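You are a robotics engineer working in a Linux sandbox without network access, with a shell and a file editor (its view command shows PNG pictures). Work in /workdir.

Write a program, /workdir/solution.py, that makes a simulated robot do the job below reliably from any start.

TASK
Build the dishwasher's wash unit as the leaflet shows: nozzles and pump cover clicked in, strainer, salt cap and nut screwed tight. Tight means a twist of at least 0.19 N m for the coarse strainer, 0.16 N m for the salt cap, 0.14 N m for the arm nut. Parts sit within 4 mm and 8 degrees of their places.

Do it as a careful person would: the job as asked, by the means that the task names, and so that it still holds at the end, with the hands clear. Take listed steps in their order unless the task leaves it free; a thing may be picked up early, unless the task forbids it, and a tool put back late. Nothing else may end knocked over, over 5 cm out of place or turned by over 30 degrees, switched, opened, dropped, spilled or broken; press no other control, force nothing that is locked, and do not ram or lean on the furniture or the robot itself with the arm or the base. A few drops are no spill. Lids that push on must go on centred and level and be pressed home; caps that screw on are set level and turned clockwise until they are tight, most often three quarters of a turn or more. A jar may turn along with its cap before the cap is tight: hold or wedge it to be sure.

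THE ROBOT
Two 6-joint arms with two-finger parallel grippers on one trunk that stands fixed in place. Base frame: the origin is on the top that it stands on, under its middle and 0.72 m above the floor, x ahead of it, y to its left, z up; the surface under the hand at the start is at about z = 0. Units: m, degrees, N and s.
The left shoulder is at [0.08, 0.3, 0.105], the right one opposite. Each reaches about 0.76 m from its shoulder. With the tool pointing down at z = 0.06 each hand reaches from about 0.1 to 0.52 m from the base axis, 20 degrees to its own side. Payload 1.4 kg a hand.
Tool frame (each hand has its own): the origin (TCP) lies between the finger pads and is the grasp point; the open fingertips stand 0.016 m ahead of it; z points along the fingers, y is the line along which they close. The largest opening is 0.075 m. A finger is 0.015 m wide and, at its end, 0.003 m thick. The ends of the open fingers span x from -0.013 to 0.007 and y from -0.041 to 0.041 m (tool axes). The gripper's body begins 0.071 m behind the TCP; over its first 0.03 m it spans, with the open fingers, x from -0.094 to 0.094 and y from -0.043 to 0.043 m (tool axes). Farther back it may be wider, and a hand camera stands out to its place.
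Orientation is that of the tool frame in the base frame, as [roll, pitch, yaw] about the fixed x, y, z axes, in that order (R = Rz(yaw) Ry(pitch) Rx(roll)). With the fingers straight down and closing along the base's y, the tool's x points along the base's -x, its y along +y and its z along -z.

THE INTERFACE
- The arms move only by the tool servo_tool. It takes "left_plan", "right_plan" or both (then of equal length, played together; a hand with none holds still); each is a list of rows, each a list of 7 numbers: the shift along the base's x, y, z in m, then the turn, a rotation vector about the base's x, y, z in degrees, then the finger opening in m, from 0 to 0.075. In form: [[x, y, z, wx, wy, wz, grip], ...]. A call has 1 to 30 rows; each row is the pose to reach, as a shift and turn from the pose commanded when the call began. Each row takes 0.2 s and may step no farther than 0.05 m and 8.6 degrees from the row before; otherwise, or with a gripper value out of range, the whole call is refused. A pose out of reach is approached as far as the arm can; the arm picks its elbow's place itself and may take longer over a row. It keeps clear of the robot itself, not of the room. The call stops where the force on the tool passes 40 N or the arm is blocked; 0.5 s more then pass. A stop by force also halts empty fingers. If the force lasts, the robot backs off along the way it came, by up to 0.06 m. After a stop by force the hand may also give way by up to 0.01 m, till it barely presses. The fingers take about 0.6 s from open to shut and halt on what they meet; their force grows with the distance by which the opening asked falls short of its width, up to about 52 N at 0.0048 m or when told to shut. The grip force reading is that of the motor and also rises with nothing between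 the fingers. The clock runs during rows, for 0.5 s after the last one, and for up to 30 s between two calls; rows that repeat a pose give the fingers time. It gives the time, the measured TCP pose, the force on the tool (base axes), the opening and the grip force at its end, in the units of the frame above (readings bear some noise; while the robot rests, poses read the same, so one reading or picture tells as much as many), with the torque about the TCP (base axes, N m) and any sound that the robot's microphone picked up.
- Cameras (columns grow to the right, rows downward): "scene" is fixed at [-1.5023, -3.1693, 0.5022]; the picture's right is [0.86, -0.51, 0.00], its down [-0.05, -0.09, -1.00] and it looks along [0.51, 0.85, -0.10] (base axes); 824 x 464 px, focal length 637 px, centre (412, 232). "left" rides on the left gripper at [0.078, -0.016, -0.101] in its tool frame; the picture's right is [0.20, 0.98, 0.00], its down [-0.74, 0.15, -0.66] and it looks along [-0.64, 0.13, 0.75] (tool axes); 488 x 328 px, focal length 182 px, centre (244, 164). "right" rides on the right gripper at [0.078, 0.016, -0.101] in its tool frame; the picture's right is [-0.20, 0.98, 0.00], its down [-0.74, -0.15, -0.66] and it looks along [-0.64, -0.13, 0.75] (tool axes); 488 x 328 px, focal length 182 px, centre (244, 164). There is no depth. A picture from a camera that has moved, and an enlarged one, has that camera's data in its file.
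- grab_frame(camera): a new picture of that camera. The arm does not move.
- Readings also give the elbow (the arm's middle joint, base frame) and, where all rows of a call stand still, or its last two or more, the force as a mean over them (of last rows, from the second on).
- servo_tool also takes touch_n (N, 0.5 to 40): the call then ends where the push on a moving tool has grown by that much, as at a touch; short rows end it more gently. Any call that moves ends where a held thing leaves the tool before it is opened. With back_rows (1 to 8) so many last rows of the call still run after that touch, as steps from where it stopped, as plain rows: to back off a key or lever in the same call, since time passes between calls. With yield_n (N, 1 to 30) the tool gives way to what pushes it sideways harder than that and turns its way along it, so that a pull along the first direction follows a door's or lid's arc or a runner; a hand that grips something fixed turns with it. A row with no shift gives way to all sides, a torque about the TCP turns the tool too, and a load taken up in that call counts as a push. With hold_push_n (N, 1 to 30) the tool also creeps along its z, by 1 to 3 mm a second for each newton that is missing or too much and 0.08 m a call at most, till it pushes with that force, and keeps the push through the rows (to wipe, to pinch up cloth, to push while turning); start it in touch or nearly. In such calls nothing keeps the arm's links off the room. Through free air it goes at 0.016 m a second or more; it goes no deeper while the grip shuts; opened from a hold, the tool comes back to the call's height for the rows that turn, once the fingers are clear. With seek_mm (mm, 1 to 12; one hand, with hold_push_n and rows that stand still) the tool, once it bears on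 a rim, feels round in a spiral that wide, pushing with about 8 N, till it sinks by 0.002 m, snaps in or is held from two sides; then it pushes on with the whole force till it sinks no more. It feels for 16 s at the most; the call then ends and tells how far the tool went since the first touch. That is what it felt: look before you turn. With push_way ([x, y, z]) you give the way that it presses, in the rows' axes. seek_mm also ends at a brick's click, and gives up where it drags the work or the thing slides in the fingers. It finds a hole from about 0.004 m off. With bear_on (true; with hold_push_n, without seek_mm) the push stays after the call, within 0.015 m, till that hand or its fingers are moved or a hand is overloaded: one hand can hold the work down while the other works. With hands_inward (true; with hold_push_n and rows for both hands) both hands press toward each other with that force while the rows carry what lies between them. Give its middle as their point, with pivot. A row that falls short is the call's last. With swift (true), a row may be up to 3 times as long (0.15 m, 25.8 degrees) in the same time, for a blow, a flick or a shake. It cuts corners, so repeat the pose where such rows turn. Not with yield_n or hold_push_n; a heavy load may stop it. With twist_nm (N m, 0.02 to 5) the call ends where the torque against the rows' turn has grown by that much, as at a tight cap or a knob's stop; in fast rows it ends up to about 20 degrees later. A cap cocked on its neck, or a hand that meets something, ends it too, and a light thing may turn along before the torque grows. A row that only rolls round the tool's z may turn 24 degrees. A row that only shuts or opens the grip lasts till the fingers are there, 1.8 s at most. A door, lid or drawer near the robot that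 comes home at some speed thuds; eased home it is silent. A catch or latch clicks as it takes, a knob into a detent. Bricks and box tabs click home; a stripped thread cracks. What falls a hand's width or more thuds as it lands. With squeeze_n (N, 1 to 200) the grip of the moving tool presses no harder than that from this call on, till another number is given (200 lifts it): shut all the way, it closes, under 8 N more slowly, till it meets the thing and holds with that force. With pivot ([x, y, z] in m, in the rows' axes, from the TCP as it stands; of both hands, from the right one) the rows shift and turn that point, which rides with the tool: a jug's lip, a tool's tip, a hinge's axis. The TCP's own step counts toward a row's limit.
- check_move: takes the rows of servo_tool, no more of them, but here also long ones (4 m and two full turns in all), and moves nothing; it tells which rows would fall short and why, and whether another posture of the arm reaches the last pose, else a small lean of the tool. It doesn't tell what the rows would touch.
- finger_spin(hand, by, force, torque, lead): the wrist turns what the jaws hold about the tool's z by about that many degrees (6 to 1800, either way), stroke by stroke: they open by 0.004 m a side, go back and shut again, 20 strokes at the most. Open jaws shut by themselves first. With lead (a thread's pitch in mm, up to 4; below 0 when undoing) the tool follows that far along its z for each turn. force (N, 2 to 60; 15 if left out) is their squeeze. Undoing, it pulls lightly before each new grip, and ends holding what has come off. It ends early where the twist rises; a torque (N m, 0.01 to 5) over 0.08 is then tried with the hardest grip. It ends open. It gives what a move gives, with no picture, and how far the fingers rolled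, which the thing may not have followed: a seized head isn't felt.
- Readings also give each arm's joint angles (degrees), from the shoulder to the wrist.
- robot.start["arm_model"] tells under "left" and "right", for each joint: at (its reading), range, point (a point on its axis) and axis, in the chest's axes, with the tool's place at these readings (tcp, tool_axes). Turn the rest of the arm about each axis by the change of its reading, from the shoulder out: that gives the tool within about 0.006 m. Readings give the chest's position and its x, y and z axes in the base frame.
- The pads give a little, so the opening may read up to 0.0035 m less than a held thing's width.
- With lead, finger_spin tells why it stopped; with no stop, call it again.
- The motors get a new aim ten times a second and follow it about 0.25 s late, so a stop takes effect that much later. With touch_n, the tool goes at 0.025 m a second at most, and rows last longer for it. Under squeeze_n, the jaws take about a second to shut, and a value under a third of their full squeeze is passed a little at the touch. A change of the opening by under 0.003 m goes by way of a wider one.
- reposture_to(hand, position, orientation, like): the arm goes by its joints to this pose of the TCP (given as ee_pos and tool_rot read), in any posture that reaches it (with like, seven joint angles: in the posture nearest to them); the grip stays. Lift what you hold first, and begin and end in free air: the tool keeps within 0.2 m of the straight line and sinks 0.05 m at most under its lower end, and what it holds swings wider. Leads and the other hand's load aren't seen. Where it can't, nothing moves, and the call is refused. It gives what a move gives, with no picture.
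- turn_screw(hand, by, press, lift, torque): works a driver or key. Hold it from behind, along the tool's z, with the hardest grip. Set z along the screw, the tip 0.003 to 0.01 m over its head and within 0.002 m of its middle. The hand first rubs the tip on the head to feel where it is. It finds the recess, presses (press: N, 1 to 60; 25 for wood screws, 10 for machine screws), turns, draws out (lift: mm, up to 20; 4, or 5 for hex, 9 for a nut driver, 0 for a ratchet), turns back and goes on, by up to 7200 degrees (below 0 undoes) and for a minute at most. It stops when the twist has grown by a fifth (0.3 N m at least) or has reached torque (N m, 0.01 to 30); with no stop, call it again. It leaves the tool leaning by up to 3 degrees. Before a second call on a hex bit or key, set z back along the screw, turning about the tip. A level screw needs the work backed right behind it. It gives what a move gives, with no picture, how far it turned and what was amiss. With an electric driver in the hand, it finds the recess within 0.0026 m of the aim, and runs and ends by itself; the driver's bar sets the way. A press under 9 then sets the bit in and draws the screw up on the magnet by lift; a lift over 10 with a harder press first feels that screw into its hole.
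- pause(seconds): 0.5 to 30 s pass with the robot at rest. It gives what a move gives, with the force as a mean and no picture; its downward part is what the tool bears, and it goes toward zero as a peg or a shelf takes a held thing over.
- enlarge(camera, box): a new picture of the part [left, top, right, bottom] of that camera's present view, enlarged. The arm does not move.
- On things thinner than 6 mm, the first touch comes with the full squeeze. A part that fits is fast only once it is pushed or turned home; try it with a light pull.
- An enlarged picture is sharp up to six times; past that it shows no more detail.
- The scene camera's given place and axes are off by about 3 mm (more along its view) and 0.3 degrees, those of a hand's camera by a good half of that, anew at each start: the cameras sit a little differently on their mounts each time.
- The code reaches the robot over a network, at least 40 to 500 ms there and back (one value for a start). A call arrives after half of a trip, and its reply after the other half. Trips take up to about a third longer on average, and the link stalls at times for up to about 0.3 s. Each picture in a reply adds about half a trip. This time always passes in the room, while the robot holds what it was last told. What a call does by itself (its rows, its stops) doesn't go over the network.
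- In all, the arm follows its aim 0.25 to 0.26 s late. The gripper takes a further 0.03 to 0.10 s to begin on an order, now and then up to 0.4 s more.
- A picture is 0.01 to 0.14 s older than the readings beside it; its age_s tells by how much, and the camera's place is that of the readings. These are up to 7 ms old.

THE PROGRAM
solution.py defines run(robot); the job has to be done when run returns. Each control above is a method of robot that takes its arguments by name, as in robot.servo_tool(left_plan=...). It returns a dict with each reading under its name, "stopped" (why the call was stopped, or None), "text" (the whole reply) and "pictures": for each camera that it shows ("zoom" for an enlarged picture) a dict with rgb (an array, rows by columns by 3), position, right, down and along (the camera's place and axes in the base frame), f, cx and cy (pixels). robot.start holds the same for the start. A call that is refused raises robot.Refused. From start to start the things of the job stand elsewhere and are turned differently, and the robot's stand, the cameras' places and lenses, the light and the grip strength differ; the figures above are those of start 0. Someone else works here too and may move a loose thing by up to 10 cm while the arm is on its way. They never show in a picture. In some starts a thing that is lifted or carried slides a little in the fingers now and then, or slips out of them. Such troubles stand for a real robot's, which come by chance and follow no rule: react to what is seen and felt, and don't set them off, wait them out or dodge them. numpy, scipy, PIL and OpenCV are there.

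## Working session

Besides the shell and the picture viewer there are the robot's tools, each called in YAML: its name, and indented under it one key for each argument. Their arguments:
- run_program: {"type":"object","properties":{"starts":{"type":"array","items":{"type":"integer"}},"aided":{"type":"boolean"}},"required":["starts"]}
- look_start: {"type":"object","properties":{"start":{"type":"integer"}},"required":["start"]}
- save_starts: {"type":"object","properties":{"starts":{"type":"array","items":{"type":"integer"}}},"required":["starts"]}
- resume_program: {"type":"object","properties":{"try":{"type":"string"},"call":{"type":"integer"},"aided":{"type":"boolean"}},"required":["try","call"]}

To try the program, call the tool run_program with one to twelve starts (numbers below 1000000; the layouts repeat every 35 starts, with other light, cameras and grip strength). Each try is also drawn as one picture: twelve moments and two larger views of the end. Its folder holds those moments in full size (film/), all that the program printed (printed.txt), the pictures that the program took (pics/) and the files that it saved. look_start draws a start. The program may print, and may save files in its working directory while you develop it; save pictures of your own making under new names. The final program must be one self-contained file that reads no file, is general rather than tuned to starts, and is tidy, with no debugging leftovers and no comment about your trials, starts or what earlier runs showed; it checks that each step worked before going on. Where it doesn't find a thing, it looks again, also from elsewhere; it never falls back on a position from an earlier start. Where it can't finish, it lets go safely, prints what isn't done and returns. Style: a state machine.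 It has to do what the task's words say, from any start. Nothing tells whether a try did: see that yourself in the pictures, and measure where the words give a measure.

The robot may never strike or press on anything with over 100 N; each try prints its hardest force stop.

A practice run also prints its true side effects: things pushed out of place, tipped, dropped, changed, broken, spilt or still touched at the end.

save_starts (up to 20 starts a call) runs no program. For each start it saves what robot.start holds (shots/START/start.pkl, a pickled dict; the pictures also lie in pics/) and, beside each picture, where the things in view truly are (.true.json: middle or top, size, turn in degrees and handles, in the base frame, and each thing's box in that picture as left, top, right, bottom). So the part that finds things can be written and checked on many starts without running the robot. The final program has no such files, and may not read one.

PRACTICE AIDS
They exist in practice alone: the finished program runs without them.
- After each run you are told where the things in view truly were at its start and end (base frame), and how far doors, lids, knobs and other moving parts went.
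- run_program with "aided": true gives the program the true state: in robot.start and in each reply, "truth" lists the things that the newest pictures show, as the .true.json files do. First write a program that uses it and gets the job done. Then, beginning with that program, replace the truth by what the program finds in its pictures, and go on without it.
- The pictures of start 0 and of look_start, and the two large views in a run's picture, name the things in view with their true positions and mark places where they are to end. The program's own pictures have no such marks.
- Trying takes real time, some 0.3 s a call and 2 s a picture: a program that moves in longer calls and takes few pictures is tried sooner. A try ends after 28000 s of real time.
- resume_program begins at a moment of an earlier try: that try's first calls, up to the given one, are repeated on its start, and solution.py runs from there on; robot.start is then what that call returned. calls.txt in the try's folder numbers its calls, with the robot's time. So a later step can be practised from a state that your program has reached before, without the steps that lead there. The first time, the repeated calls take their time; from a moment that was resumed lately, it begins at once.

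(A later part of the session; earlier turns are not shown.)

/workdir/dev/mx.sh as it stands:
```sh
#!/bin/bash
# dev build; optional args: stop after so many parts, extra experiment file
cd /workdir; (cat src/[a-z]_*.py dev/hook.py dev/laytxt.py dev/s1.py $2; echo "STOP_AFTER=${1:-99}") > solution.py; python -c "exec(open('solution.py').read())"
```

```bash
cd /workdir && cat src/h_bench.py
```

```text
# ---------------------------------------------------------------- the workbench

LOW, HIGH = (170, 175), (245, 245)  # radius and height of the hand for a view; the first view is its parking place
VIEWS = {'left': [(-12, *HIGH), (-12, *LOW), (30, *LOW), (80, *LOW), (70, 200, 245), (25, *HIGH)],
         'right': [(-30, *HIGH), (-65, *LOW), (-15, *LOW), (30, *LOW), (80, *LOW), (15, *HIGH)]}
IN, OUT, AFAR = (190, 215, 105), (190, 215, -105), (330, 215)  # rolled, a hand sees the table round its own arm's foot
NOOKS = {'left': [(-15, *IN), (60, *IN), (40, *AFAR), (0, *AFAR), (-35, *AFAR), (-75, *LOW), (-5, *OUT), (50, *OUT)],
         'right': [(-45, *IN), (45, *IN), (35, *AFAR), (-5, *AFAR), (-45, *AFAR), (-30, *OUT), (40, *OUT)]}
PLATE_VIEWS = [(360, 50, 0), (300, 70, 0), (310, 65, 35), (310, 65, -35)]
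BOARDS = [(SUMP_BOARD, SUMP_BOARD_BLOCKS, (SLEEVE, IMPELLER, CHECK_VALVE, SALT_CAP, STRAINER, COVER, PILLAR)),
          (NOZZLE_BOARD, NOZZLE_BOARD_BLOCKS, (RING, WASHER, NUT, SPRAY, DRIVE))]
ROBOT_FEET = [(0, 0, 0, 0, 56, 0, 85)] + [(x, y, *row) for x, y, _ in BASE.values()
                                          for row in ((38, 102, 0, 0, 10), (0, 0, 40, 0, 120))]
UNSEEN_TABLE = [(400, 0, 300, 800, 0, 0, 125)]
SURE, LIKELY = .55, .33


class Bench:
    """The two hands, what stands on the table and what is built, and the looking that tells it."""

    def __init__(self, robot):
        self.link, self.calibration = Link(robot), Calibration()
        self.hands = [Hand(name, self.link, self.calibration) for name in HANDS]
        self.loose, self.built, self.arm_yaw = [], [], 0.
        self.boards, self.backdrop, self.patch = np.zeros((0, 8)), np.zeros((0, 8)), None

    def seat(self, kind, hole=0):
        spun = pose(R=rot(2, self.arm_yaw if kind is WASH_ARM or kind in HOLES else 0))
        return self.calibration.plate() @ spun @ pose([*(kind.seat or (hole, 0)), kind.home])

    def fitted(self):
        return [Part(kind, self.seat(kind, hole)) for kind, hole in self.built]

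    def free_holes(self, kind):
        return [hole for hole in HOLES.get(kind, [0]) if (kind, hole) not in self.built]

    def hole_under(self, kind, T):
        """The free hole over whose seat a part at T stands, or None."""
        offsets = {hole: (T - self.seat(kind, hole))[:3, 3] for hole in self.free_holes(kind)}
        return next((hole for hole, off in offsets.items() if norm(off[:2]) < 12 and off[2] > -15), None)

    def free_hands(self):
        return [hand for hand in self.hands if not hand.load]

    def missing(self, kind):
        known = [built for built, _ in self.built] + [part.kind for part in self.loose]
        return LEAFLET.count(kind) - known.count(kind)

    def floor(self, point):
        """The height of what a part at this point would lie on."""
        flats = np.vstack([self.boards, blocks(self.calibration.plate(), PLATE_BLOCKS[:1])])
        return flats[sideways(point, flats) < 0, 7].max(initial=0)

    def obstacles(self, without=()):
        """All that stands on the table, but for the parts or the built kinds named."""
        parts = [part for part in self.loose if part not in without]
        parts += [part for part in self.fitted() if part.kind not in without]
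        return np.vstack([blocks(np.eye(4), ROBOT_BLOCKS), blocks(self.calibration.plate(), PLATE_BLOCKS),
                          self.boards, self.backdrop, *[part.blocks() for part in parts]])

    def room(self, hand, *without):
        if self.patch is None:
            return Room(self.calibration, blocks(np.eye(4), ROBOT_BLOCKS + UNSEEN_TABLE), box(2e3, 2e3))
        other, = [other for other in self.hands if other is not hand]
        parked = self.parking(other)
        shoulder, elbow = BASE[other.name] + chain(self.calibration.joints(other.name, parked))[0][:2]
        lumps = [(place(parked, (0, 0, -10)), 45, 28), (place(parked, (0, 0, -120)), 100, 70)]
        lumps += [(point, 52, 44) for point in np.linspace(shoulder, elbow, 4)[1:]]
        body = [blocks(pose(point), [(0, 0, 0, 0, radius, -rise, rise)]) for point, radius, rise in lumps]
        obstacles = np.vstack([self.obstacles((hand.load, *without)), *body])
        return Room(self.calibration, obstacles, self.patch, hand.setbacks)

    def widen_patch(self):
        rows = np.vstack([blocks(np.eye(4), ROBOT_BLOCKS), blocks(self.calibration.plate(), PLATE_BLOCKS), self.boards,
                          *[part.blocks() for part in self.loose]])
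        corners = [row[:2] + box(*(row[3:5] + row[5])) @ rot(2, -row[2])[:2, :2] for row in rows]
        self.patch = np.vstack(corners + ([] if self.patch is None else [self.patch]))

    def parking(self, hand):
        return hand.lookout(*VIEWS[hand.name][0])

    def park(self, hand):
        if norm((self.parking(hand) - hand.tool)[:3, 3]) > 25:
            hand.travel(self.parking(hand), self.room(hand), None if hand.load else FULL_OPENING)

    def make_way(self, hand):
        for other in self.hands:
            if other is not hand:
                self.park(other)

    def best_allowed(self, hand, poses, above, costs, opening):
        """The index of the cheapest tool pose that the robot would let a hand come down to from above."""
        self.make_way(hand)
        limit, room = min(costs.min() + 25, UNFIT), self.room(hand)
        for tries in range(25):
            k = np.unravel_index(costs.argmin(), costs.shape)
            if costs[k] >= limit:
                break
            passable = hand.route(above[k], room)[0] < 12 + 4 * tries
            if not passable: log('impassable', hand.route(above[k], room)[0], costs[k])  #dbg
            if passable and hand.allowed([above[k], poses[k], pose(-3 * UP) @ poses[k]], opening):
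                return k
            hand.setbacks.append(poses[k])
            costs = costs + shunning(poses, poses[k])
            costs[k] = UNFIT
        raise OutOfReach(f'the {hand.name} hand cannot get there')

    def go(self, hand, goal, opening=None):
        """Takes a hand to a pose, with the other one parked."""
        self.make_way(hand)
        moved = twist_of(inv(hand.tool) @ goal)
        if norm(moved[:3]) > 3 or norm(moved[3:]) > 1 or opening not in (None, hand.jaws):
            hand.travel(goal, self.room(hand), opening)

    def view_from(self, hand, goal):
        self.go(hand, goal, None if hand.load else FULL_OPENING)
        picture = hand.snap()
        picture.aim = goal
        if hand.load:
            picture.cover(pieces(hand.load.kind.shapes, picture.tool @ hand.held))
        return picture

    def cover_known(self, picture):
        """Masks the known things; once work has begun, a part may lie on the plate's deck."""
        plate = self.calibration.plate()
        deck = [] if self.patch is None else [place(plate, PLATE[1].corners[1::2])]
        solids = [solid for part in self.fitted() + self.loose for solid in part.pieces()]
        picture.cover(pieces(PLATE[:2], plate), but=deck)
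        picture.cover(solids + pieces(PLATE[2:], plate) + prisms(blocks(np.eye(4), ROBOT_FEET)))

    def cover_nearer(self, picture, part):
        """Masks the known things that may stand before a part."""
        eye, middle = picture.pose[:3, 3], part.middle
        solids = [solid for other in self.fitted() + self.loose if other is not part for solid in other.pieces()]
        picture.cover([solid for solid in solids + pieces(PLATE, self.calibration.plate())
                       if solid[:, 2].min() > middle[2] + part.kind.size
                       or solid[:, 2].max() > middle[2] and norm(solid.mean(0) - eye) < norm(middle - eye)])

    # -- the plate

    def cover_fitted(self, picture, plate):
        moved = plate @ inv(self.calibration.plate())
        picture.cover([place(moved, solid) for part in self.fitted() for solid in part.pieces()])
        return picture

    def spot_plate(self, picture):
        """The plate's pose in a picture, however far off it may be, and the trust in it."""
        T, found = find_plate(picture)
        if not self.built:
            return T, found
        believed = self.calibration.plate()
        guesses = believed, T @ pose(R=rot(2, 180 * (T[:3, 0] @ believed[:3, 0] < 0)))
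        return max((fit([self.cover_fitted(copy(picture), guess)], PLATE, guess, spread((5, 5, 5, 1.5, 1.5, 1.5)))
                    for guess in guesses), key=lambda entry: entry[1])

    def find_plate(self):
        """Looks for the plate as if its place were unknown."""
        for view in (30, *LOW), (25, *HIGH), (80, *LOW), (55, 200, 245):
            for hand in self.free_hands():
                picture = self.view_from(hand, hand.lookout(*view))
                T, found = self.spot_plate(picture)
                log('plate', hand.name, view, found, T[:3, 3], bearing(T[:, 0]))  #dbg
                if found > .62:
                    self.calibration.put_plate(T, (40, 40, 10))
                    self.calibration.saw_plate(hand.name, picture.q, inv(picture.pose) @ T)
                    return
        raise Trouble('the sump plate is not to be found')

    def sight_plate(self, picture):
        """Refines the calibration by a whole picture of the plate; whether the plate was there."""
        self.cover_fitted(picture, self.calibration.plate())
        covariance = self.calibration.spread(picture.hand, picture.q) + spread((1, 1, 1, .2, .2, .2))
        T, _ = fit([picture], PLATE, self.calibration.plate(), covariance)
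        T, found = fit([picture], PLATE, T, spread((3, 3, 3, 1, 1, 1)))
        log('sight', picture.hand, found, twist_of(inv(self.calibration.plate()) @ T))  #dbg
        if found > .6:
            self.calibration.saw_plate(picture.hand, picture.q, inv(picture.pose) @ T)
        return found > .6

    def calibrate(self, hand):
        """Views the plate from several sides; the pictures that showed it."""
        middle, shown = self.calibration.plate()[:3, 3] + UP * DECK, []
        for view in PLATE_VIEWS:
            goal = hand.watching(middle, *view)
            if goal is not None:
                picture = self.view_from(hand, goal)
                if not shown:
                    T, found = self.spot_plate(picture)
                    if found > .62:
                        self.calibration.saw_plate(hand.name, picture.q, inv(picture.pose) @ T)
                        shown.append(picture)
                elif self.sight_plate(picture):
                    shown.append(picture)
        return shown

    # -- loose parts

    def inspect(self, hand, point, kinds, depth):
        """Enlarges a spot; the part of these kinds that it most likely shows."""
        zoom = hand.snap(point, 1.3 * max(kind.size for kind in kinds) + 25)
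        self.cover_known(zoom)
        floor = self.floor(point) if self.patch is not None else 6
        finds = [identify(zoom, kind, point, floor, depth) for kind in kinds]
        zoom.asked = [(part.kind.name, point, part.pose, part.trust) for part in finds]  #dbg
        return max(finds, key=lambda part: part.trust)

    def best_views(self, pictures, point):
        """The pictures that show a point, the nearest and clearest first."""
        def remoteness(picture):
            Q = place(inv(picture.pose), point + np.array([(*corner, 0) for corner in box(20, 20)]))
            return norm(Q).mean() * (3 - 2 * picture.shows(Q).mean()) / unit(picture.pose[:3, 3] - point)[2] ** .3
        return sorted(pictures, key=remoteness)

    def vacant(self, part):
        """Whether a part could be there, with the leaflet and the other parts where they are."""
        return (sideways(part.middle, self.backdrop) > 0).all() and not any(map(part.overlaps, self.loose))

    def visits(self, pictures, kind, doubtful):
        """The likeliest places for the missing parts of a kind, each with a picture not yet used for it."""
        options = []
        for point, votes in candidates(pictures, kind):
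            guess = Part(kind, pose(point - kind.middle))
            trusts = [part.trust for asked, part in doubtful if asked.kind is kind and asked.overlaps(guess)]
            if self.vacant(guess):
                picture = self.best_views(pictures, point)[len(trusts) % len(pictures)]
                options.append((votes * (1.5 * np.array(trusts)).clip(.2, .7).prod(), picture, guess))
        return [option[1:] for option in sorted(options, key=lambda option: -option[0])[:self.missing(kind)]]

    def gather(self, pictures, kinds, depth=4, rounds=6):
        """Inspects the likeliest places in the pictures till no part of the kinds is missing."""
        doubtful = []
        for _ in range(rounds):
            for picture in pictures if any(map(self.missing, kinds)) else ():
                self.cover_known(picture)
            visits = [visit for kind in filter(self.missing, kinds) for visit in self.visits(pictures, kind, doubtful)]
            for picture, guess in sorted(visits, key=lambda visit: -pictures.index(visit[0])):
                if self.missing(guess.kind) and self.vacant(guess):
                    hand = self.hands[HANDS.index(picture.hand)]
                    self.go(hand, picture.aim, FULL_OPENING)
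                    hand.wood = picture.wood
                    alike = next((group for group in LOOKALIKES if guess.kind in group), [guess.kind])
                    part = self.inspect(hand, guess.middle, list(filter(self.missing, alike)), depth)
                    log('inspect', guess.kind.name, guess.middle, part.kind.name, part.trust, part.middle, angle(part.pose[:3, 2], UP))  #dbg
                    if part.trust > SURE and self.vacant(part):
                        self.loose.append(part)
                    else:
                        doubtful.append((guess, part))
        for _, part in sorted(doubtful, key=lambda entry: -entry[1].trust):
            if part.trust > LIKELY and self.missing(part.kind) and self.vacant(part):
                self.loose.append(part)

    def ground(self, part):
        """Slides a part along its line of sight till it lies on what is under it."""
        axis = part.pose[:3, 2]
        downhill = unit(axis * axis[2] - UP) * part.kind.radius * (norm(axis[:2]) > .15)
        for _ in range(2):
            middle = part.at_height(self.floor(part.middle + downhill) + part.kind.rise(axis))
            part.pose = pose(middle - part.middle) @ part.pose

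    def take_in(self, known):
        """Grounds the parts that were found after those known, and widens the patch to them."""
        for part in self.loose:
            if part not in known and part.kind is not WASH_ARM:
                self.ground(part)
        self.widen_patch()

    def look_round(self, views):
        """Takes the views, but for those that go past the kit on the left, where a wall may stand."""
        goals = [(hand, hand.lookout(*view)) for hand in self.hands[::-1] for view in views[hand.name][::-1]]
        return [self.view_from(hand, goal) for hand, goal in goals
                if self.patch is None or goal[1, 3] < self.patch[:, 1].max() - 50]

    def survey(self, pictures):
        """Finds all the loose parts anew; the first time also the wash arm's rest, the leaflet and the boards."""
        self.loose = []
        for picture in pictures:
            picture.relocate()
            self.cover_known(picture)
        if self.missing(WASH_ARM):
            T, found = find_wash_arm(pictures)
            log('arm', found, T[:3, 3], bearing(T[:, 0]))  #dbg
            if found > .68:
                self.loose.append(Part(WASH_ARM, T, found))
            if found > .68 and not len(self.backdrop):
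                self.add_board(T, ARM_REST_BLOCKS)
                self.backdrop = blocks(find_leaflet(pictures, T), LEAFLET_BLOCKS)
                log('leaflet', self.backdrop[0, :3] - [*T[:2, 3], 0])  #dbg
        self.gather(pictures, SMALL_KINDS, 10)
        if self.patch is None:
            self.find_boards(pictures)
        self.take_in([])

    def find_boards(self, pictures):
        for shapes, rows, kinds in BOARDS:
            parts = [part for part in self.loose if part.kind in kinds]
            if parts:
                T, found = find_rails(pictures, parts) or find_board(pictures, shapes, parts)
                log('board', found, T[:3, 3], bearing(T[:, 0]))  #dbg
                if found > .4:
                    self.add_board(T, rows)

    def add_board(self, T, rows):
        self.boards = np.vstack([self.boards, blocks(pose(T[:3, 3] * [1, 1, 0], T[:3, :3]), rows)])

    def search_nooks(self):
        """Looks for the missing parts where the first views show little."""
        known = list(self.loose)
        self.gather(self.look_round(NOOKS), SMALL_KINDS, 10, 10)
        self.take_in(known)

    def search_near(self, hand, point, kind):
        """Looks for a part of this kind round the place where it was last."""
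        pictures, known, way = [], list(self.loose), (point - BASE[hand.name]) * [1, 1, 0]
        spot = BASE[hand.name] + unit(way) * np.clip(norm(way), 270, 560)
        for view in (300, 75, 0), (300, 70, 50), (300, 70, -50), (340, 55, 0):
            goal = hand.watching(spot, *view)
            if goal is not None and self.missing(kind):
                pictures.append(self.view_from(hand, goal))
                if kind is WASH_ARM:
                    self.cover_known(pictures[-1])
                    T, found = find_wash_arm(pictures)
                    self.loose += [Part(kind, T, found)] * int(found > .68)
                elif len(pictures) > 1:
                    self.gather(pictures, [kind], rounds=2)
        self.take_in(known)

    # -- close looks

    def recheck(self, hand, part):
        """A loose part as it looks from the hand over it."""
        kind = part.kind
        zoom = hand.snap(part.middle, 200 if kind is WASH_ARM else 1.3 * kind.size + 25)
        self.cover_nearer(zoom, part)
        if kind is WASH_ARM:
            flat = pose(part.pose[:3, 3], rot(2, bearing(part.pose[:, 0])) @ rot(1, angle(part.pose[:3, 0], UP) - 90))
            return Part(kind, *fit([hand.snap(), zoom], kind.shapes, flat, spread((5, 4, 2.5, .2, 1.5, 1.5))))
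        seen = appraise(zoom, kind, part.pose, (3, 3, 2.5, 4, 4, .1))
        if seen.trust < SURE or kind in HOLES:
            anew = identify(zoom, kind, part.middle, self.floor(part.middle))
            seen = anew if anew.trust > seen.trust + .03 else seen
        if not 5 < angle(seen.pose[:3, 2], UP) < 168:
            plumb = about(seen.middle, swing(seen.pose[:3, 2], UP * np.sign(seen.pose[2, 2]))) @ seen.pose
            seen = appraise(zoom, kind, plumb, (2, 2, 1.5, .3, .3, .1), coarse=False)
        return seen

    def look_at_load(self, hand):
        """Measures how a part lies in the fingers, where it may have slid."""
        kind = hand.load.kind
        pictures = [hand.snap(place(hand.carried, kind.middle), 200 if kind is WASH_ARM else 1.3 * kind.size + 14)]
        pictures += [hand.snap()] if kind is WASH_ARM else []
        guess, pinch = pictures[0].tool @ hand.held, place(inv(hand.held), TIP + kind.depth * FINGER_WAY)
        fits = [fit(pictures, kind.shapes, guess, spread(sigmas, pinch))
                for sigmas in ((1.2, .8, 1.2, 1.2, 1.5, .5), (4, 1, 4, 2, 9, .5))]
        T, found = fits[int(fits[1][1] > fits[0][1] + .05)]
        log('held', fits[0][1], fits[1][1], twist_of(pose(-pinch) @ inv(guess) @ T @ pose(pinch)))  #dbg
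        hand.held = inv(pictures[0].tool) @ T
        return found

    def sight_arm(self, pictures):
        """The fitted wash arm's pose in whole or enlarged pictures, however it has spun, and the trust in it."""
        T, covariance = self.seat(WASH_ARM), spread((2, 2, 2, .6, .6, 3))
        fits = [fit(pictures, WASH_ARM.shapes, T, covariance)]
        if fits[0][1] < .55:
            fits += [fit(pictures, WASH_ARM.shapes, guess, covariance) for guess in spun(T, np.arange(-88, 89, 8))]
        T, found = max(fits, key=lambda entry: entry[1] * len(pictures[0].edges(WASH_ARM.shapes, entry[0])[0]) ** .15)
        if found > .45:
            self.arm_yaw += wrap(bearing(T[:, 0]) - bearing(self.seat(WASH_ARM)[:, 0]))
        return T, found

    def sight_seat(self, hand, part, hole):
        """The pose of a part's seat as it looks from the hand over it."""
        kind = part.kind
        over = UP * (kind.mouth - kind.home)
        pictures = [hand.snap(), hand.snap(place(self.seat(kind, hole), over), 90)]
        hiding = [other for other in self.fitted() if kind.seat or other.kind is not WASH_ARM]
        hiding.append(Part(kind, hand.carried) if hand.load else part)
        for picture in pictures:
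            picture.cover([solid for other in hiding for solid in other.pieces()])
        if kind.seat:
            covariance = self.calibration.spread(hand.name, pictures[0].q) + spread((2, 2, 1.5, .3, .3, .4))
            T, found = fit(pictures, PLATE, self.calibration.plate(), covariance)
            log('plate', found, twist_of(inv(self.calibration.plate()) @ T))  #dbg
            seen = inv(pictures[0].pose) @ T
            if found > .6:
                self.calibration.saw_plate(hand.name, pictures[0].q, seen, 2)
            for picture in pictures:
                picture.relocate()
            shapes, known, T = PLATE, self.calibration.plate(), pictures[0].pose @ seen
        else:
            T, _ = self.sight_arm(pictures)
            shapes, known = WASH_ARM.shapes, self.seat(WASH_ARM)
        seat = self.seat(kind, hole)
        mouth = place(inv(known) @ seat, over)
        T, found = fit(pictures, shapes, T, spread((2, 2, 2, .4, .4, .5), mouth), False, (6, 4, 3, 2, 2))
        offset = place(T, mouth) - place(known, mouth)
        log('seat', found, offset, 'yaw %.1f' % self.arm_yaw)  #dbg
        if found < .4 or norm(offset) > 12:
            raise Astray(f'the seat of the {kind.name} is not where it was')
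        return pose(offset) @ seat

    def sight_seated(self, hand, part, hole, rise=0.):
        """A part's seat, and the part as it is seen on it: at the rise expected, or clearly higher, or beside it."""
        kind, seat = part.kind, self.sight_seat(hand, part, hole)
        zoom = hand.snap(place(seat, kind.middle + rise * UP), 200 if kind is WASH_ARM else 1.3 * kind.size + 25)
        local = seat @ inv(self.seat(kind, hole))
        zoom.screens = [(shape, local @ self.calibration.plate()) for shape in PLATE[2:]]
        zoom.screens += [(shape, local @ other.pose) for other in self.fitted() for shape in other.kind.shapes[:1]]
        guess = pose(seat[:3, 3], rot(2, bearing(part.pose[:, 0])))
        T, found = fit([zoom], kind.shapes, pose(rise * UP) @ guess, spread((.7, .7, 2, 1.5, 1.5, 2), kind.middle))
        if found < .55:
            covariance = spread((1, 1, 3, 5, 5, 2), kind.middle)
            higher = [fit([zoom], kind.shapes, pose(z * UP) @ guess, covariance)
                      for z in np.arange(5, min(kind.mouth - kind.home + 6, 45), 5)]
            T, found = max([(T, found)] + [(T, found - .12) for T, found in higher], key=lambda entry: entry[1])
        if found < .4 and kind in HOLES:
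            beside = identify(zoom, kind, place(seat, kind.middle), seat[2, 3] + kind.mouth - kind.home)
            T, found = (beside.pose, beside.trust) if beside.trust > SURE else (T, found)
        return seat, Part(kind, T, found, zoom.pose[:3, 3])
```

```bash
cd /workdir && cat src/e_plan.py src/f_hand.py
```

```text
# ---------------------------------------------------------------- room to move

FULL_OPENING = 75.
ROBOT_BLOCKS = [(0, 0, 0, 0, 56, 0, 85), (-15, 0, 0, 0, 30, 0, 700)]
ROBOT_BLOCKS += [(x, y, *row) for x, y, _ in BASE.values()
                 for row in ((42, 106, 0, 0, 36), (0, 0, 68, 62, 122), (0, 0, 50, 0, 165))]
UNFIT = 1e3


def hand_balls(hand, opening):
    """The hand as balls in the tool's frame: x, y, z, radius and the clearance wanted."""
    balls = []
    for z in 16, 11, 4, -5, -15, -25, -35, -45, -53:
        back = np.interp(z, [-51, -45, -33, 16], [-94, -72, -52, -2.5])
        thickness = np.interp(z, [-55, -15, 16], [24, 6.5, 2.5])
        wanted = np.interp(z, [-45, -10, 16], [12, 6, 3.5])
        balls += [(x, side * (opening / 2 + y), z, 0, wanted) for side in (1, -1)
                  for x in np.linspace(back, 7.5, int((7.5 - back) / 13) + 2) for y in (0, thickness)]
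    balls += [(x, y, -75, 11, 12) for x in np.linspace(-88, -1, 7) for y in np.linspace(-39, 39, 6)]
    balls += [(-44, 0, z, 32, 14) for z in (-105, -135, -165)]
    y = MOUNT[hand][1, 3]
    balls += [(85, y, -109, 19, 14)] + [(x, y * x / 85, -117, 10, 14) for x in np.linspace(-10, 65, 6)]
    return np.array(balls)


def load_balls(kind, held):
    """A held part as balls in the tool's frame."""
    if kind is WASH_ARM:
        points, radius = [(x, y, 7) for x in np.linspace(-173, 173, 25) for y in (-11, 11) if abs(x) > 40], 7
    else:
        radius = min(kind.radius, kind.height / 2, 8)
        ring = rot(2, np.arange(0, 360, 36.)) @ [kind.radius - radius, 0, 0]
        points = np.vstack([ring + UP * z for z in (radius, kind.height - radius)])
    return np.c_[place(held, points), np.tile([radius, 10], (len(points), 1))]


def sideways(points, rows):
    """From points (..., 3) to the obstacles' outlines, below zero inside; the obstacles make the last axis."""
    points, rows = points[..., None].astype(np.float32), rows.astype(np.float32).T
    x, y, c, s = points[..., 0, :] - rows[0], points[..., 1, :] - rows[1], np.cos(rows[2] * RAD), np.sin(rows[2] * RAD)
    u, v = abs(c * x + s * y) - rows[3], abs(c * y - s * x) - rows[4]
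    return np.hypot(u.clip(0), v.clip(0)) + np.maximum(u, v).clip(None, 0) - rows[5]


def distances(points, rows):
    side, z = sideways(points, rows), points[..., 2:]
    height = np.float32(np.maximum(z - rows[:, 7], np.where(rows[:, 6] > 30, rows[:, 6], -99) - z))
    return np.hypot(side.clip(0), height.clip(0)) + np.maximum(side, height).clip(None, 0)


def from_segment(points, a, b):
    way = (b - a)[..., None, :]
    off = points - a[..., None, :]
    return norm(off - ((off * way).sum(-1) / (way * way).sum(-1)).clip(0, 1)[..., None] * way)


def tightness(clear, wanted):
    """Cost of a clearance: nothing beyond twice what is wanted, steep past the touch."""
    share = clear / wanted
    return .1 * (2 - share).clip(0) + wanted * (1 - share).clip(0) ** 2 + 4 * (-clear).clip(0)


def shunning(poses, T):
    """Cost of being near a pose at which something went wrong."""
    apart = (poses - T)[..., :3, :]
    return 5 * np.exp(-(norm(apart[..., 3]) / 50) ** 2 - (apart[..., :3] ** 2).sum((-2, -1)) / .5)


class Room:
    """The obstacles as now known. Past the patch of table that the kit covers, nothing is known."""

    def __init__(self, calibration, obstacles, patch, setbacks=()):
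        self.calibration, self.obstacles, self.setbacks = calibration, obstacles, setbacks
        self.fence = ConvexHull(patch).equations

    def outside(self, points):
        return (points[..., :2] @ self.fence[:, :2].T + self.fence[:, 2]).max(-1)

    def cost(self, hand, poses, balls, spare=1):
        """How bad each tool pose is, by joint limits, clearances and reaching into the unknown."""
        shape, poses = poses.shape[:-2], poses.reshape(-1, 4, 4)
        q = self.calibration.joints(hand, poses)
        free = slack(q)
        costs = np.where(free > spare, 3 * (1 - free / 12).clip(0) ** 2 + .3 * (1 - free / 40).clip(0), UNFIT)
        costs += (spare > 0) * ((50 - np.nan_to_num(q[:, 2])).clip(0) / 10) ** 2  # a straight arm moves unevenly
        fit = np.flatnonzero(costs < UNFIT)
        for k in np.array_split(fit, len(fit) // 100 + 1) if len(fit) else ():
            costs[k] += self.crowding(hand, poses[k], q[k], balls)
        costs += sum(shunning(poses, T) for T in self.setbacks)
        return costs.clip(None, UNFIT).reshape(shape)

    def screening(self, eyes, point, size):
        """Cost of looking from each eye at a thing of some size, by the obstacles in the way."""
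        rows = self.obstacles[(sideways(point, self.obstacles) < 160) & (self.obstacles[:, 7] > point[2] + 5)]
        t = np.linspace(.2, .9, 8)
        clear = distances(point + t[:, None] * (eyes - point)[:, None], rows).min(-1, initial=99)
        return 4 * (1 - (clear / ((1 - t) * size / 2 + 4)).min(1)).clip(0, 2)

    def crowding(self, hand, poses, q, balls):
        joints, link, _ = chain(q + self.calibration.joint_error(hand, q))
        joints = place(self.calibration.stand(hand), joints)
        shoulder, elbow, wrist, roll = np.moveaxis(joints, 1, 0)
        points = place(poses, balls[:, :3])
        cost = tightness(from_segment(points, shoulder, elbow) - balls[:, 3] - 44, 14).max(1)
        arm = np.stack([wrist, roll, roll + 72 * link[:, :, 2], (elbow + 3 * wrist) / 4], 1)
        points = np.concatenate([points, arm], 1)
        radii, wanted = np.r_[balls[:, 3], [36] * 4], np.r_[balls[:, 4], [20] * 4]
        cost += tightness(points[..., 2] - radii, wanted).max(1)
        reach = norm(points[..., :2] - poses[:, None, :2, 3]).max() + 30
        near = self.obstacles[sideways(poses[:, :3, 3], self.obstacles).min(0) < reach + 30]
        low = points[..., 2].min(0) - radii < near[:, 7, None] + 2 * wanted
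        for row, k in zip(near, low):
            if k.any():
                cost += tightness(distances(points[:, k], row[None])[..., 0] - radii[k], wanted[k]).max(1)
        height = points[..., 2] - radii
        beyond = self.outside(points) + radii - np.interp(height, [0, 125, 170, 300], [25, 30, 80, 130])
        return cost + (beyond.max(1).clip(0) / 25) ** 2


# ---------------------------------------------------------------- the hands

CLEAR_SIGHT = unit(np.array([0, -.49, 1]))  # in the camera's frame, away from the fingers
SAFE_HEIGHT = 165.


class Trouble(Exception):
    """A step did not go as meant."""


class Astray(Trouble):
    """The plate is not where it was."""


class OutOfReach(Trouble):
    """The robot would not let an arm take a pose."""


class Link:
    """The robot, its newest readings and whether it has heard a click that no pop has undone."""

    def __init__(self, robot):
        self.robot, self.readings, self.clicked = robot, robot.start, False
        self.calls, self.pictures, self.truth = 0, [], {}  #dbg

    def call(self, name, **arguments):
        try:
            reply = getattr(self.robot, name)(**arguments)
        except self.robot.Refused as refusal:
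            raise Trouble(f'{name} was refused: {refusal}')
        if 'left_ee_pos' in reply:
            self.readings = reply
        for sound in re.findall(r'snap|click|pop', ' '.join(re.findall(r'heard:.*', reply['text']))):
            self.clicked = sound != 'pop'
        watch(self, name, arguments, reply)  #dbg
        return reply


class Hand:
    def __init__(self, name, link, calibration):
        self.name, self.link, self.calibration = name, link, calibration
        self.jaws = FULL_OPENING
        self.load, self.held = None, None
        self.wood = USUAL_WOOD
        self.ordered = self.read_pose  # the soft arm stands off this pose by what pushes on it
        self.setbacks = []  # tool poses at which something went wrong
        self.balked = False  # whether the robot has lately kept it from a pose

    def reading(self, what):
        return self.link.readings[f'{self.name}_{what}']

    @property
    def read_pose(self):
        R = Rotation.from_euler('xyz', self.reading('tool_rot'), degrees=True).as_matrix()
        return pose(1e3 * np.array(self.reading('ee_pos')), R)

    @property
    def q(self):
        return solve(pose(-BASE[self.name]) @ self.read_pose)

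    @property
    def tool(self):
        return self.calibration.tool(self.name, self.q)

    @property
    def opening(self):
        return 1e3 * self.reading('opening')

    @property
    def push(self):
        """The upward force on the tool."""
        return self.link.readings.get(f'{self.name}_mean force', self.reading('wrist_force'))[2]

    @property
    def carried(self):
        """The pose of what it holds."""
        return self.tool @ self.held

    @property
    def dropped(self):
        return self.load is not None and self.opening < self.load.kind.width / 2

    def mind_load(self):
        if self.dropped:
            raise Trouble(f'the {self.load.kind.name} slipped out')

    def grips(self, kind):
        return self.jaws == 0 and -5 < self.opening - kind.width < 2.5

    def balls(self, opening=None):
        if self.load is None:
            return hand_balls(self.name, self.opening if opening is None else opening)
        return np.vstack([hand_balls(self.name, self.load.kind.width), load_balls(self.load.kind, self.held)])

    def as_read(self, poses):
        q = self.calibration.joints(self.name, np.array(poses))
        if np.isnan(q).any():
            raise Trouble('a pose is out of reach')
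        return pose(BASE[self.name]) @ chain(q)[2]

    def rows(self, poses, origin, opening):
        shifts, turns = (poses[:, :3, 3] - origin[:3, 3]) / 1e3, turn_of(poses[:, :3, :3] @ origin[:3, :3].T)
        for before, vector in zip(turns, turns[1:]):
            if norm(vector - before) > 180:
                vector -= 360 * unit(vector)
        return {self.name + '_plan': np.c_[shifts, turns, np.full(len(poses), opening / 1e3)].tolist()}

    def follow(self, poses, step=46., hold=0, slackly=False, **options):
        """Runs through tool poses in rows no longer than step; whether a stop that was asked for ended it.

        It starts from where the tool is and so keeps up any push; slackly, from where the tool was sent.
        """
        origin = self.ordered if slackly else self.read_pose
        path, turn_step = [origin], 17 if options.get('swift') else 8.2
        for T in self.as_read(poses):
            last = path[-1]
            count = max(norm(T[:3, 3] - last[:3, 3]) / step, norm(turn_of(T[:3, :3] @ last[:3, :3].T)) / turn_step)
            path += list(between(last, T, max(1, int(np.ceil(count)))))
        path, stopped = np.array(path[1:] + path[-1:] * hold), None
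        while len(path) and not stopped:
            reply = self.link.call('servo_tool', **self.rows(path[:30], origin, self.jaws), **options)
            stopped, end, path = reply['stopped'], path[:30][-1], path[30:]
            turned = turn(turn_of(end[:3, :3] @ origin[:3, :3].T @ self.ordered[:3, :3]))
            self.ordered, origin = pose((self.ordered + end - origin)[:3, 3], turned), end
            short = 1e3 * max(map(float, re.findall(r'short by ([\d.]+) m', reply['text'])), default=0)
            self.balked |= short > 2
            if stopped or short > 2:
                self.ordered = origin = self.read_pose
                if not stopped and len(path):
                    stopped = 'stopped short of a pose that the arm cannot take'
            strained(self)  #dbg
        if stopped and 'left the tool' in stopped:
            self.link.call('pause', seconds=1)
        self.mind_load()
        if stopped and 'amount asked' not in stopped:
            raise Trouble(f'the {self.name} hand was {stopped}')
        return bool(stopped)

    def settle(self, T, across=.7, along=1.4, tries=3):
        """Nudges the free tool till it stands within these distances of T, or is plainly held up."""
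        for _ in range(tries):
            way, strain = (T - self.tool)[:3, 3], (self.ordered - self.read_pose)[:3, 3]
            held_up = strain @ unit(way) > (9 if unit(way) @ self.reading('wrist_force') < -1.5 else 15)
            if (norm(way[:2]) > across or abs(way[2]) > along) and not held_up:
                self.follow([T])
                log('  settle', (self.tool - T)[:3, 3], 'strain %.1f' % (strain @ unit(way)))  #dbg

    def relax(self, T=None):
        """Takes back all push, and rests at T or where it is."""
        self.follow([self.tool if T is None else T], step=15, hold=1, slackly=True)

    def shut(self, squeeze):
        self.jaws = 0
        self.follow([self.tool], squeeze_n=squeeze)

    def open(self, opening):
        self.jaws, self.load = opening, None
        self.relax()

    def allowed(self, poses, opening):
        """Whether the robot would let the arm take these poses, coming from where it is."""
        way = self.sweep(self.tool, poses[0])
        way = np.concatenate([way[::len(way) // 20 + 2], poses])
        text = self.link.call('check_move', **self.rows(self.as_read(way), self.ordered, opening))['text']
        short = re.search(r'fall short:([^(]*)', text)
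        if short: log('not allowed', len(way), text[:200])  #dbg
        return not short or max(map(int, re.findall(r'\d+', short[1])), default=0) <= len(way) - len(poses)

    def snap(self, point=None, size=None):
        """A picture; with a point, an enlarged one that spans `size` round it."""
        if point is None:
            reply = self.link.call('grab_frame', camera=self.name)
        else:
            Q = place(inv(self.calibration.camera(self.name, self.q)), point)
            depth = max(Q[2], 1)
            span = np.clip(size * FOCAL * norm(Q) / depth ** 2, 55, FRAME[1]) * FRAME / FRAME[1]
            corner = np.clip(FRAME / 2 + FOCAL * Q[:2] / depth - span / 2, 0, FRAME - span)
            reply = self.link.call('enlarge', camera=self.name, box=np.r_[corner, corner + span].astype(int).tolist())
        self.mind_load()
        picture = Picture(next(iter(reply['pictures'].values())), self.name, self.opening, self.calibration)
        if point is None:
            self.wood = wood_shade(picture, self.wood)
        picture.wood = self.wood
        keep(self.link, picture)  #dbg
        return picture

    def lookout(self, inward, radius, z, roll=0):
        """The steepest tool pose at a radius and height; the arm's swing and the hand's roll count toward the other."""
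        side = -1 if self.name == 'left' else 1
        point = BASE[self.name] + rot(2, side * inward) @ [radius, 0, z]
        poses = aimed(self.name, point, np.arange(4, 60, 2.), side * roll)
        return poses[np.argmax(slack(self.calibration.joints(self.name, poses)) > 4)]

    def watching(self, point, distance, elevation, yaw):
        """A tool pose, over everything on the table, that shows a point well; None if there is none."""
        R = rot(2, yaw) @ aimed(self.name, point, np.arange(-30, 80, 2.))[:, :3, :3]
        sight = R @ MOUNT[self.name][:3, :3] @ CLEAR_SIGHT
        poses = pose(point - distance * sight - R @ MOUNT[self.name][:3, 3], R)
        fit = (slack(self.calibration.joints(self.name, poses)) > 3) & (poses[:, 2, 3] > SAFE_HEIGHT)
        fit &= norm((poses[:, :3, 3] - BASE[self.name])[:, :2]) > 150
        return poses[fit][abs(angle(-sight[fit], UP) + elevation - 90).argmin()] if fit.any() else None

    def raised(self, T, z, radius=0):
        """T taken up to a height and out to a radius, leaning outward as far as the reach needs."""
        offset = (T[:3, 3] - BASE[self.name]) * [1, 1, 0]
        way = unit(offset) * max(0, radius - norm(offset)) + UP * max(0, z - T[2, 3])
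        leans = np.arange(0, 60, 3.)[:, None] * np.cross(unit(offset), UP)
        poses = pose(T[:3, 3] + way, turn(leans) @ T[:3, :3])
        free = slack(self.calibration.joints(self.name, poses))
        return poses[np.argmax(free >= 3)] if way.any() and free.max() >= 3 else T

    def sweep(self, A, B):
        """Poses from A to B with all joints turning evenly, about a row apart."""
        qa, qb = self.calibration.joints(self.name, np.array([A, B]))
        if np.isnan(qa + qb).any():
            raise Trouble('a pose is out of reach')
        fine = self.calibration.tool(self.name, np.linspace(qa, qb, 80))
        steps = twist_of(inv(fine[:-1]) @ fine[1:])
        rows = np.r_[0, np.cumsum(np.maximum(norm(steps[:, :3]) / 42, norm(steps[:, 3:]) / 7.6))]
        t = np.interp(np.linspace(0, rows[-1], int(rows[-1]) + 2)[1:], rows, np.linspace(0, 1, 80))
        return self.calibration.tool(self.name, qa + t[:, None] * (qb - qa))

    def route(self, goal, room, opening=None):
        """The best way to a pose and by how much it is worse than its ends: up, across and down again.

        Where no such way is good, its corners are shifted about at random for a better one.
        """
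        start, balls = self.tool, self.balls(opening)
        ends = room.cost(self.name, np.array([start, goal]), balls, -10).max()

        def rated(A, B):
            try:
                path = ([] if A is start else [A]) + list(self.sweep(A, B)) + ([] if B is goal else [goal])
            except Trouble:
                return UNFIT, A, B, [goal]
            counts = [max(3, int(norm((P - Q)[:3, 3]) / 14)) for P, Q in zip([start, *path], path)]
            dense = np.concatenate([between(P, Q, n) for P, Q, n in zip([start, *path], path, counts)])
            away = np.minimum(norm(dense[:, :3, 3] - start[:3, 3]), norm(dense[:, :3, 3] - goal[:3, 3])) // 25
            costs = [room.cost(self.name, dense[away.clip(0, 2) == k], balls + [0, 0, 0, 5 * k, 0], -10)
                     for k in range(3)]
            return np.concatenate(costs).max() - ends + len(dense) / 60, A, B, path

        heights = [0] + [z for z in range(70, 260, 30) if z > min(start[2, 3], goal[2, 3])]
        close = min(norm((T[:3, 3] - BASE[self.name])[:2]) for T in (start, goal)) < 220
        best = min((rated(self.raised(start, z, radius), self.raised(goal, z, radius))
                    for z in heights for radius in (0, 180, 250)[:1 + 2 * close]), key=lambda option: option[0])
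        rng = np.random.default_rng(0)
        for trial in range(150):
            if best[0] < 4 + trial / 25:
                break
            corners, k = list(best[1:3]), trial % 2
            base = (start, goal)[k] if rng.random() < .3 else corners[k]
            shift = rng.normal(size=6) * [40, 40, 40, 14, 14, 14] * rng.uniform(.3, 1.5)
            corners[k] = pose(base[:3, 3] + shift[:3], turn(shift[3:]) @ base[:3, :3])
            best = min(best, rated(*corners), key=lambda option: option[0])
        return best[0], best[3]

    def travel(self, goal, room, opening=None):
        cost, path = self.route(goal, room, opening)
        if cost > 6: log('travel', self.name, 'cost %.1f' % cost, 'top %.0f' % max(T[2, 3] for T in path))  #dbg
        if opening is not None:
            self.jaws = opening
        self.follow(path, hold=1, slackly=True)
        if norm((goal - self.tool)[:3, 3]) > 6:
            log('arrived off', (self.tool - goal)[:3, 3], self.reading('wrist_force'))  #dbg
            if norm(np.array(self.reading('wrist_force'))) > 8:
                self.relax()
                raise Trouble(f'the {self.name} hand met something on its way')
            self.ordered = self.read_pose
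```

```bash
cd /workdir && rm -f resume.txt.bak; cat resume.txt; grep -n "resume.txt" dev/*.py | head -3; dev/mx.sh && rm -rf /tmp/src_049 && cp -r src /tmp/src_049 && wc -l solution.py && df -h /workdir | tail -1
```

```text
046_start86 739 PLAN
dev/hook.py:49:    _T[0]=j.bench.link.readings['time_s'];run,call,name=(open('/workdir/resume.txt').read().split()+[None])[:3]
2625 solution.py
/dev/vda        252G  5.8G   76G   8% /
```

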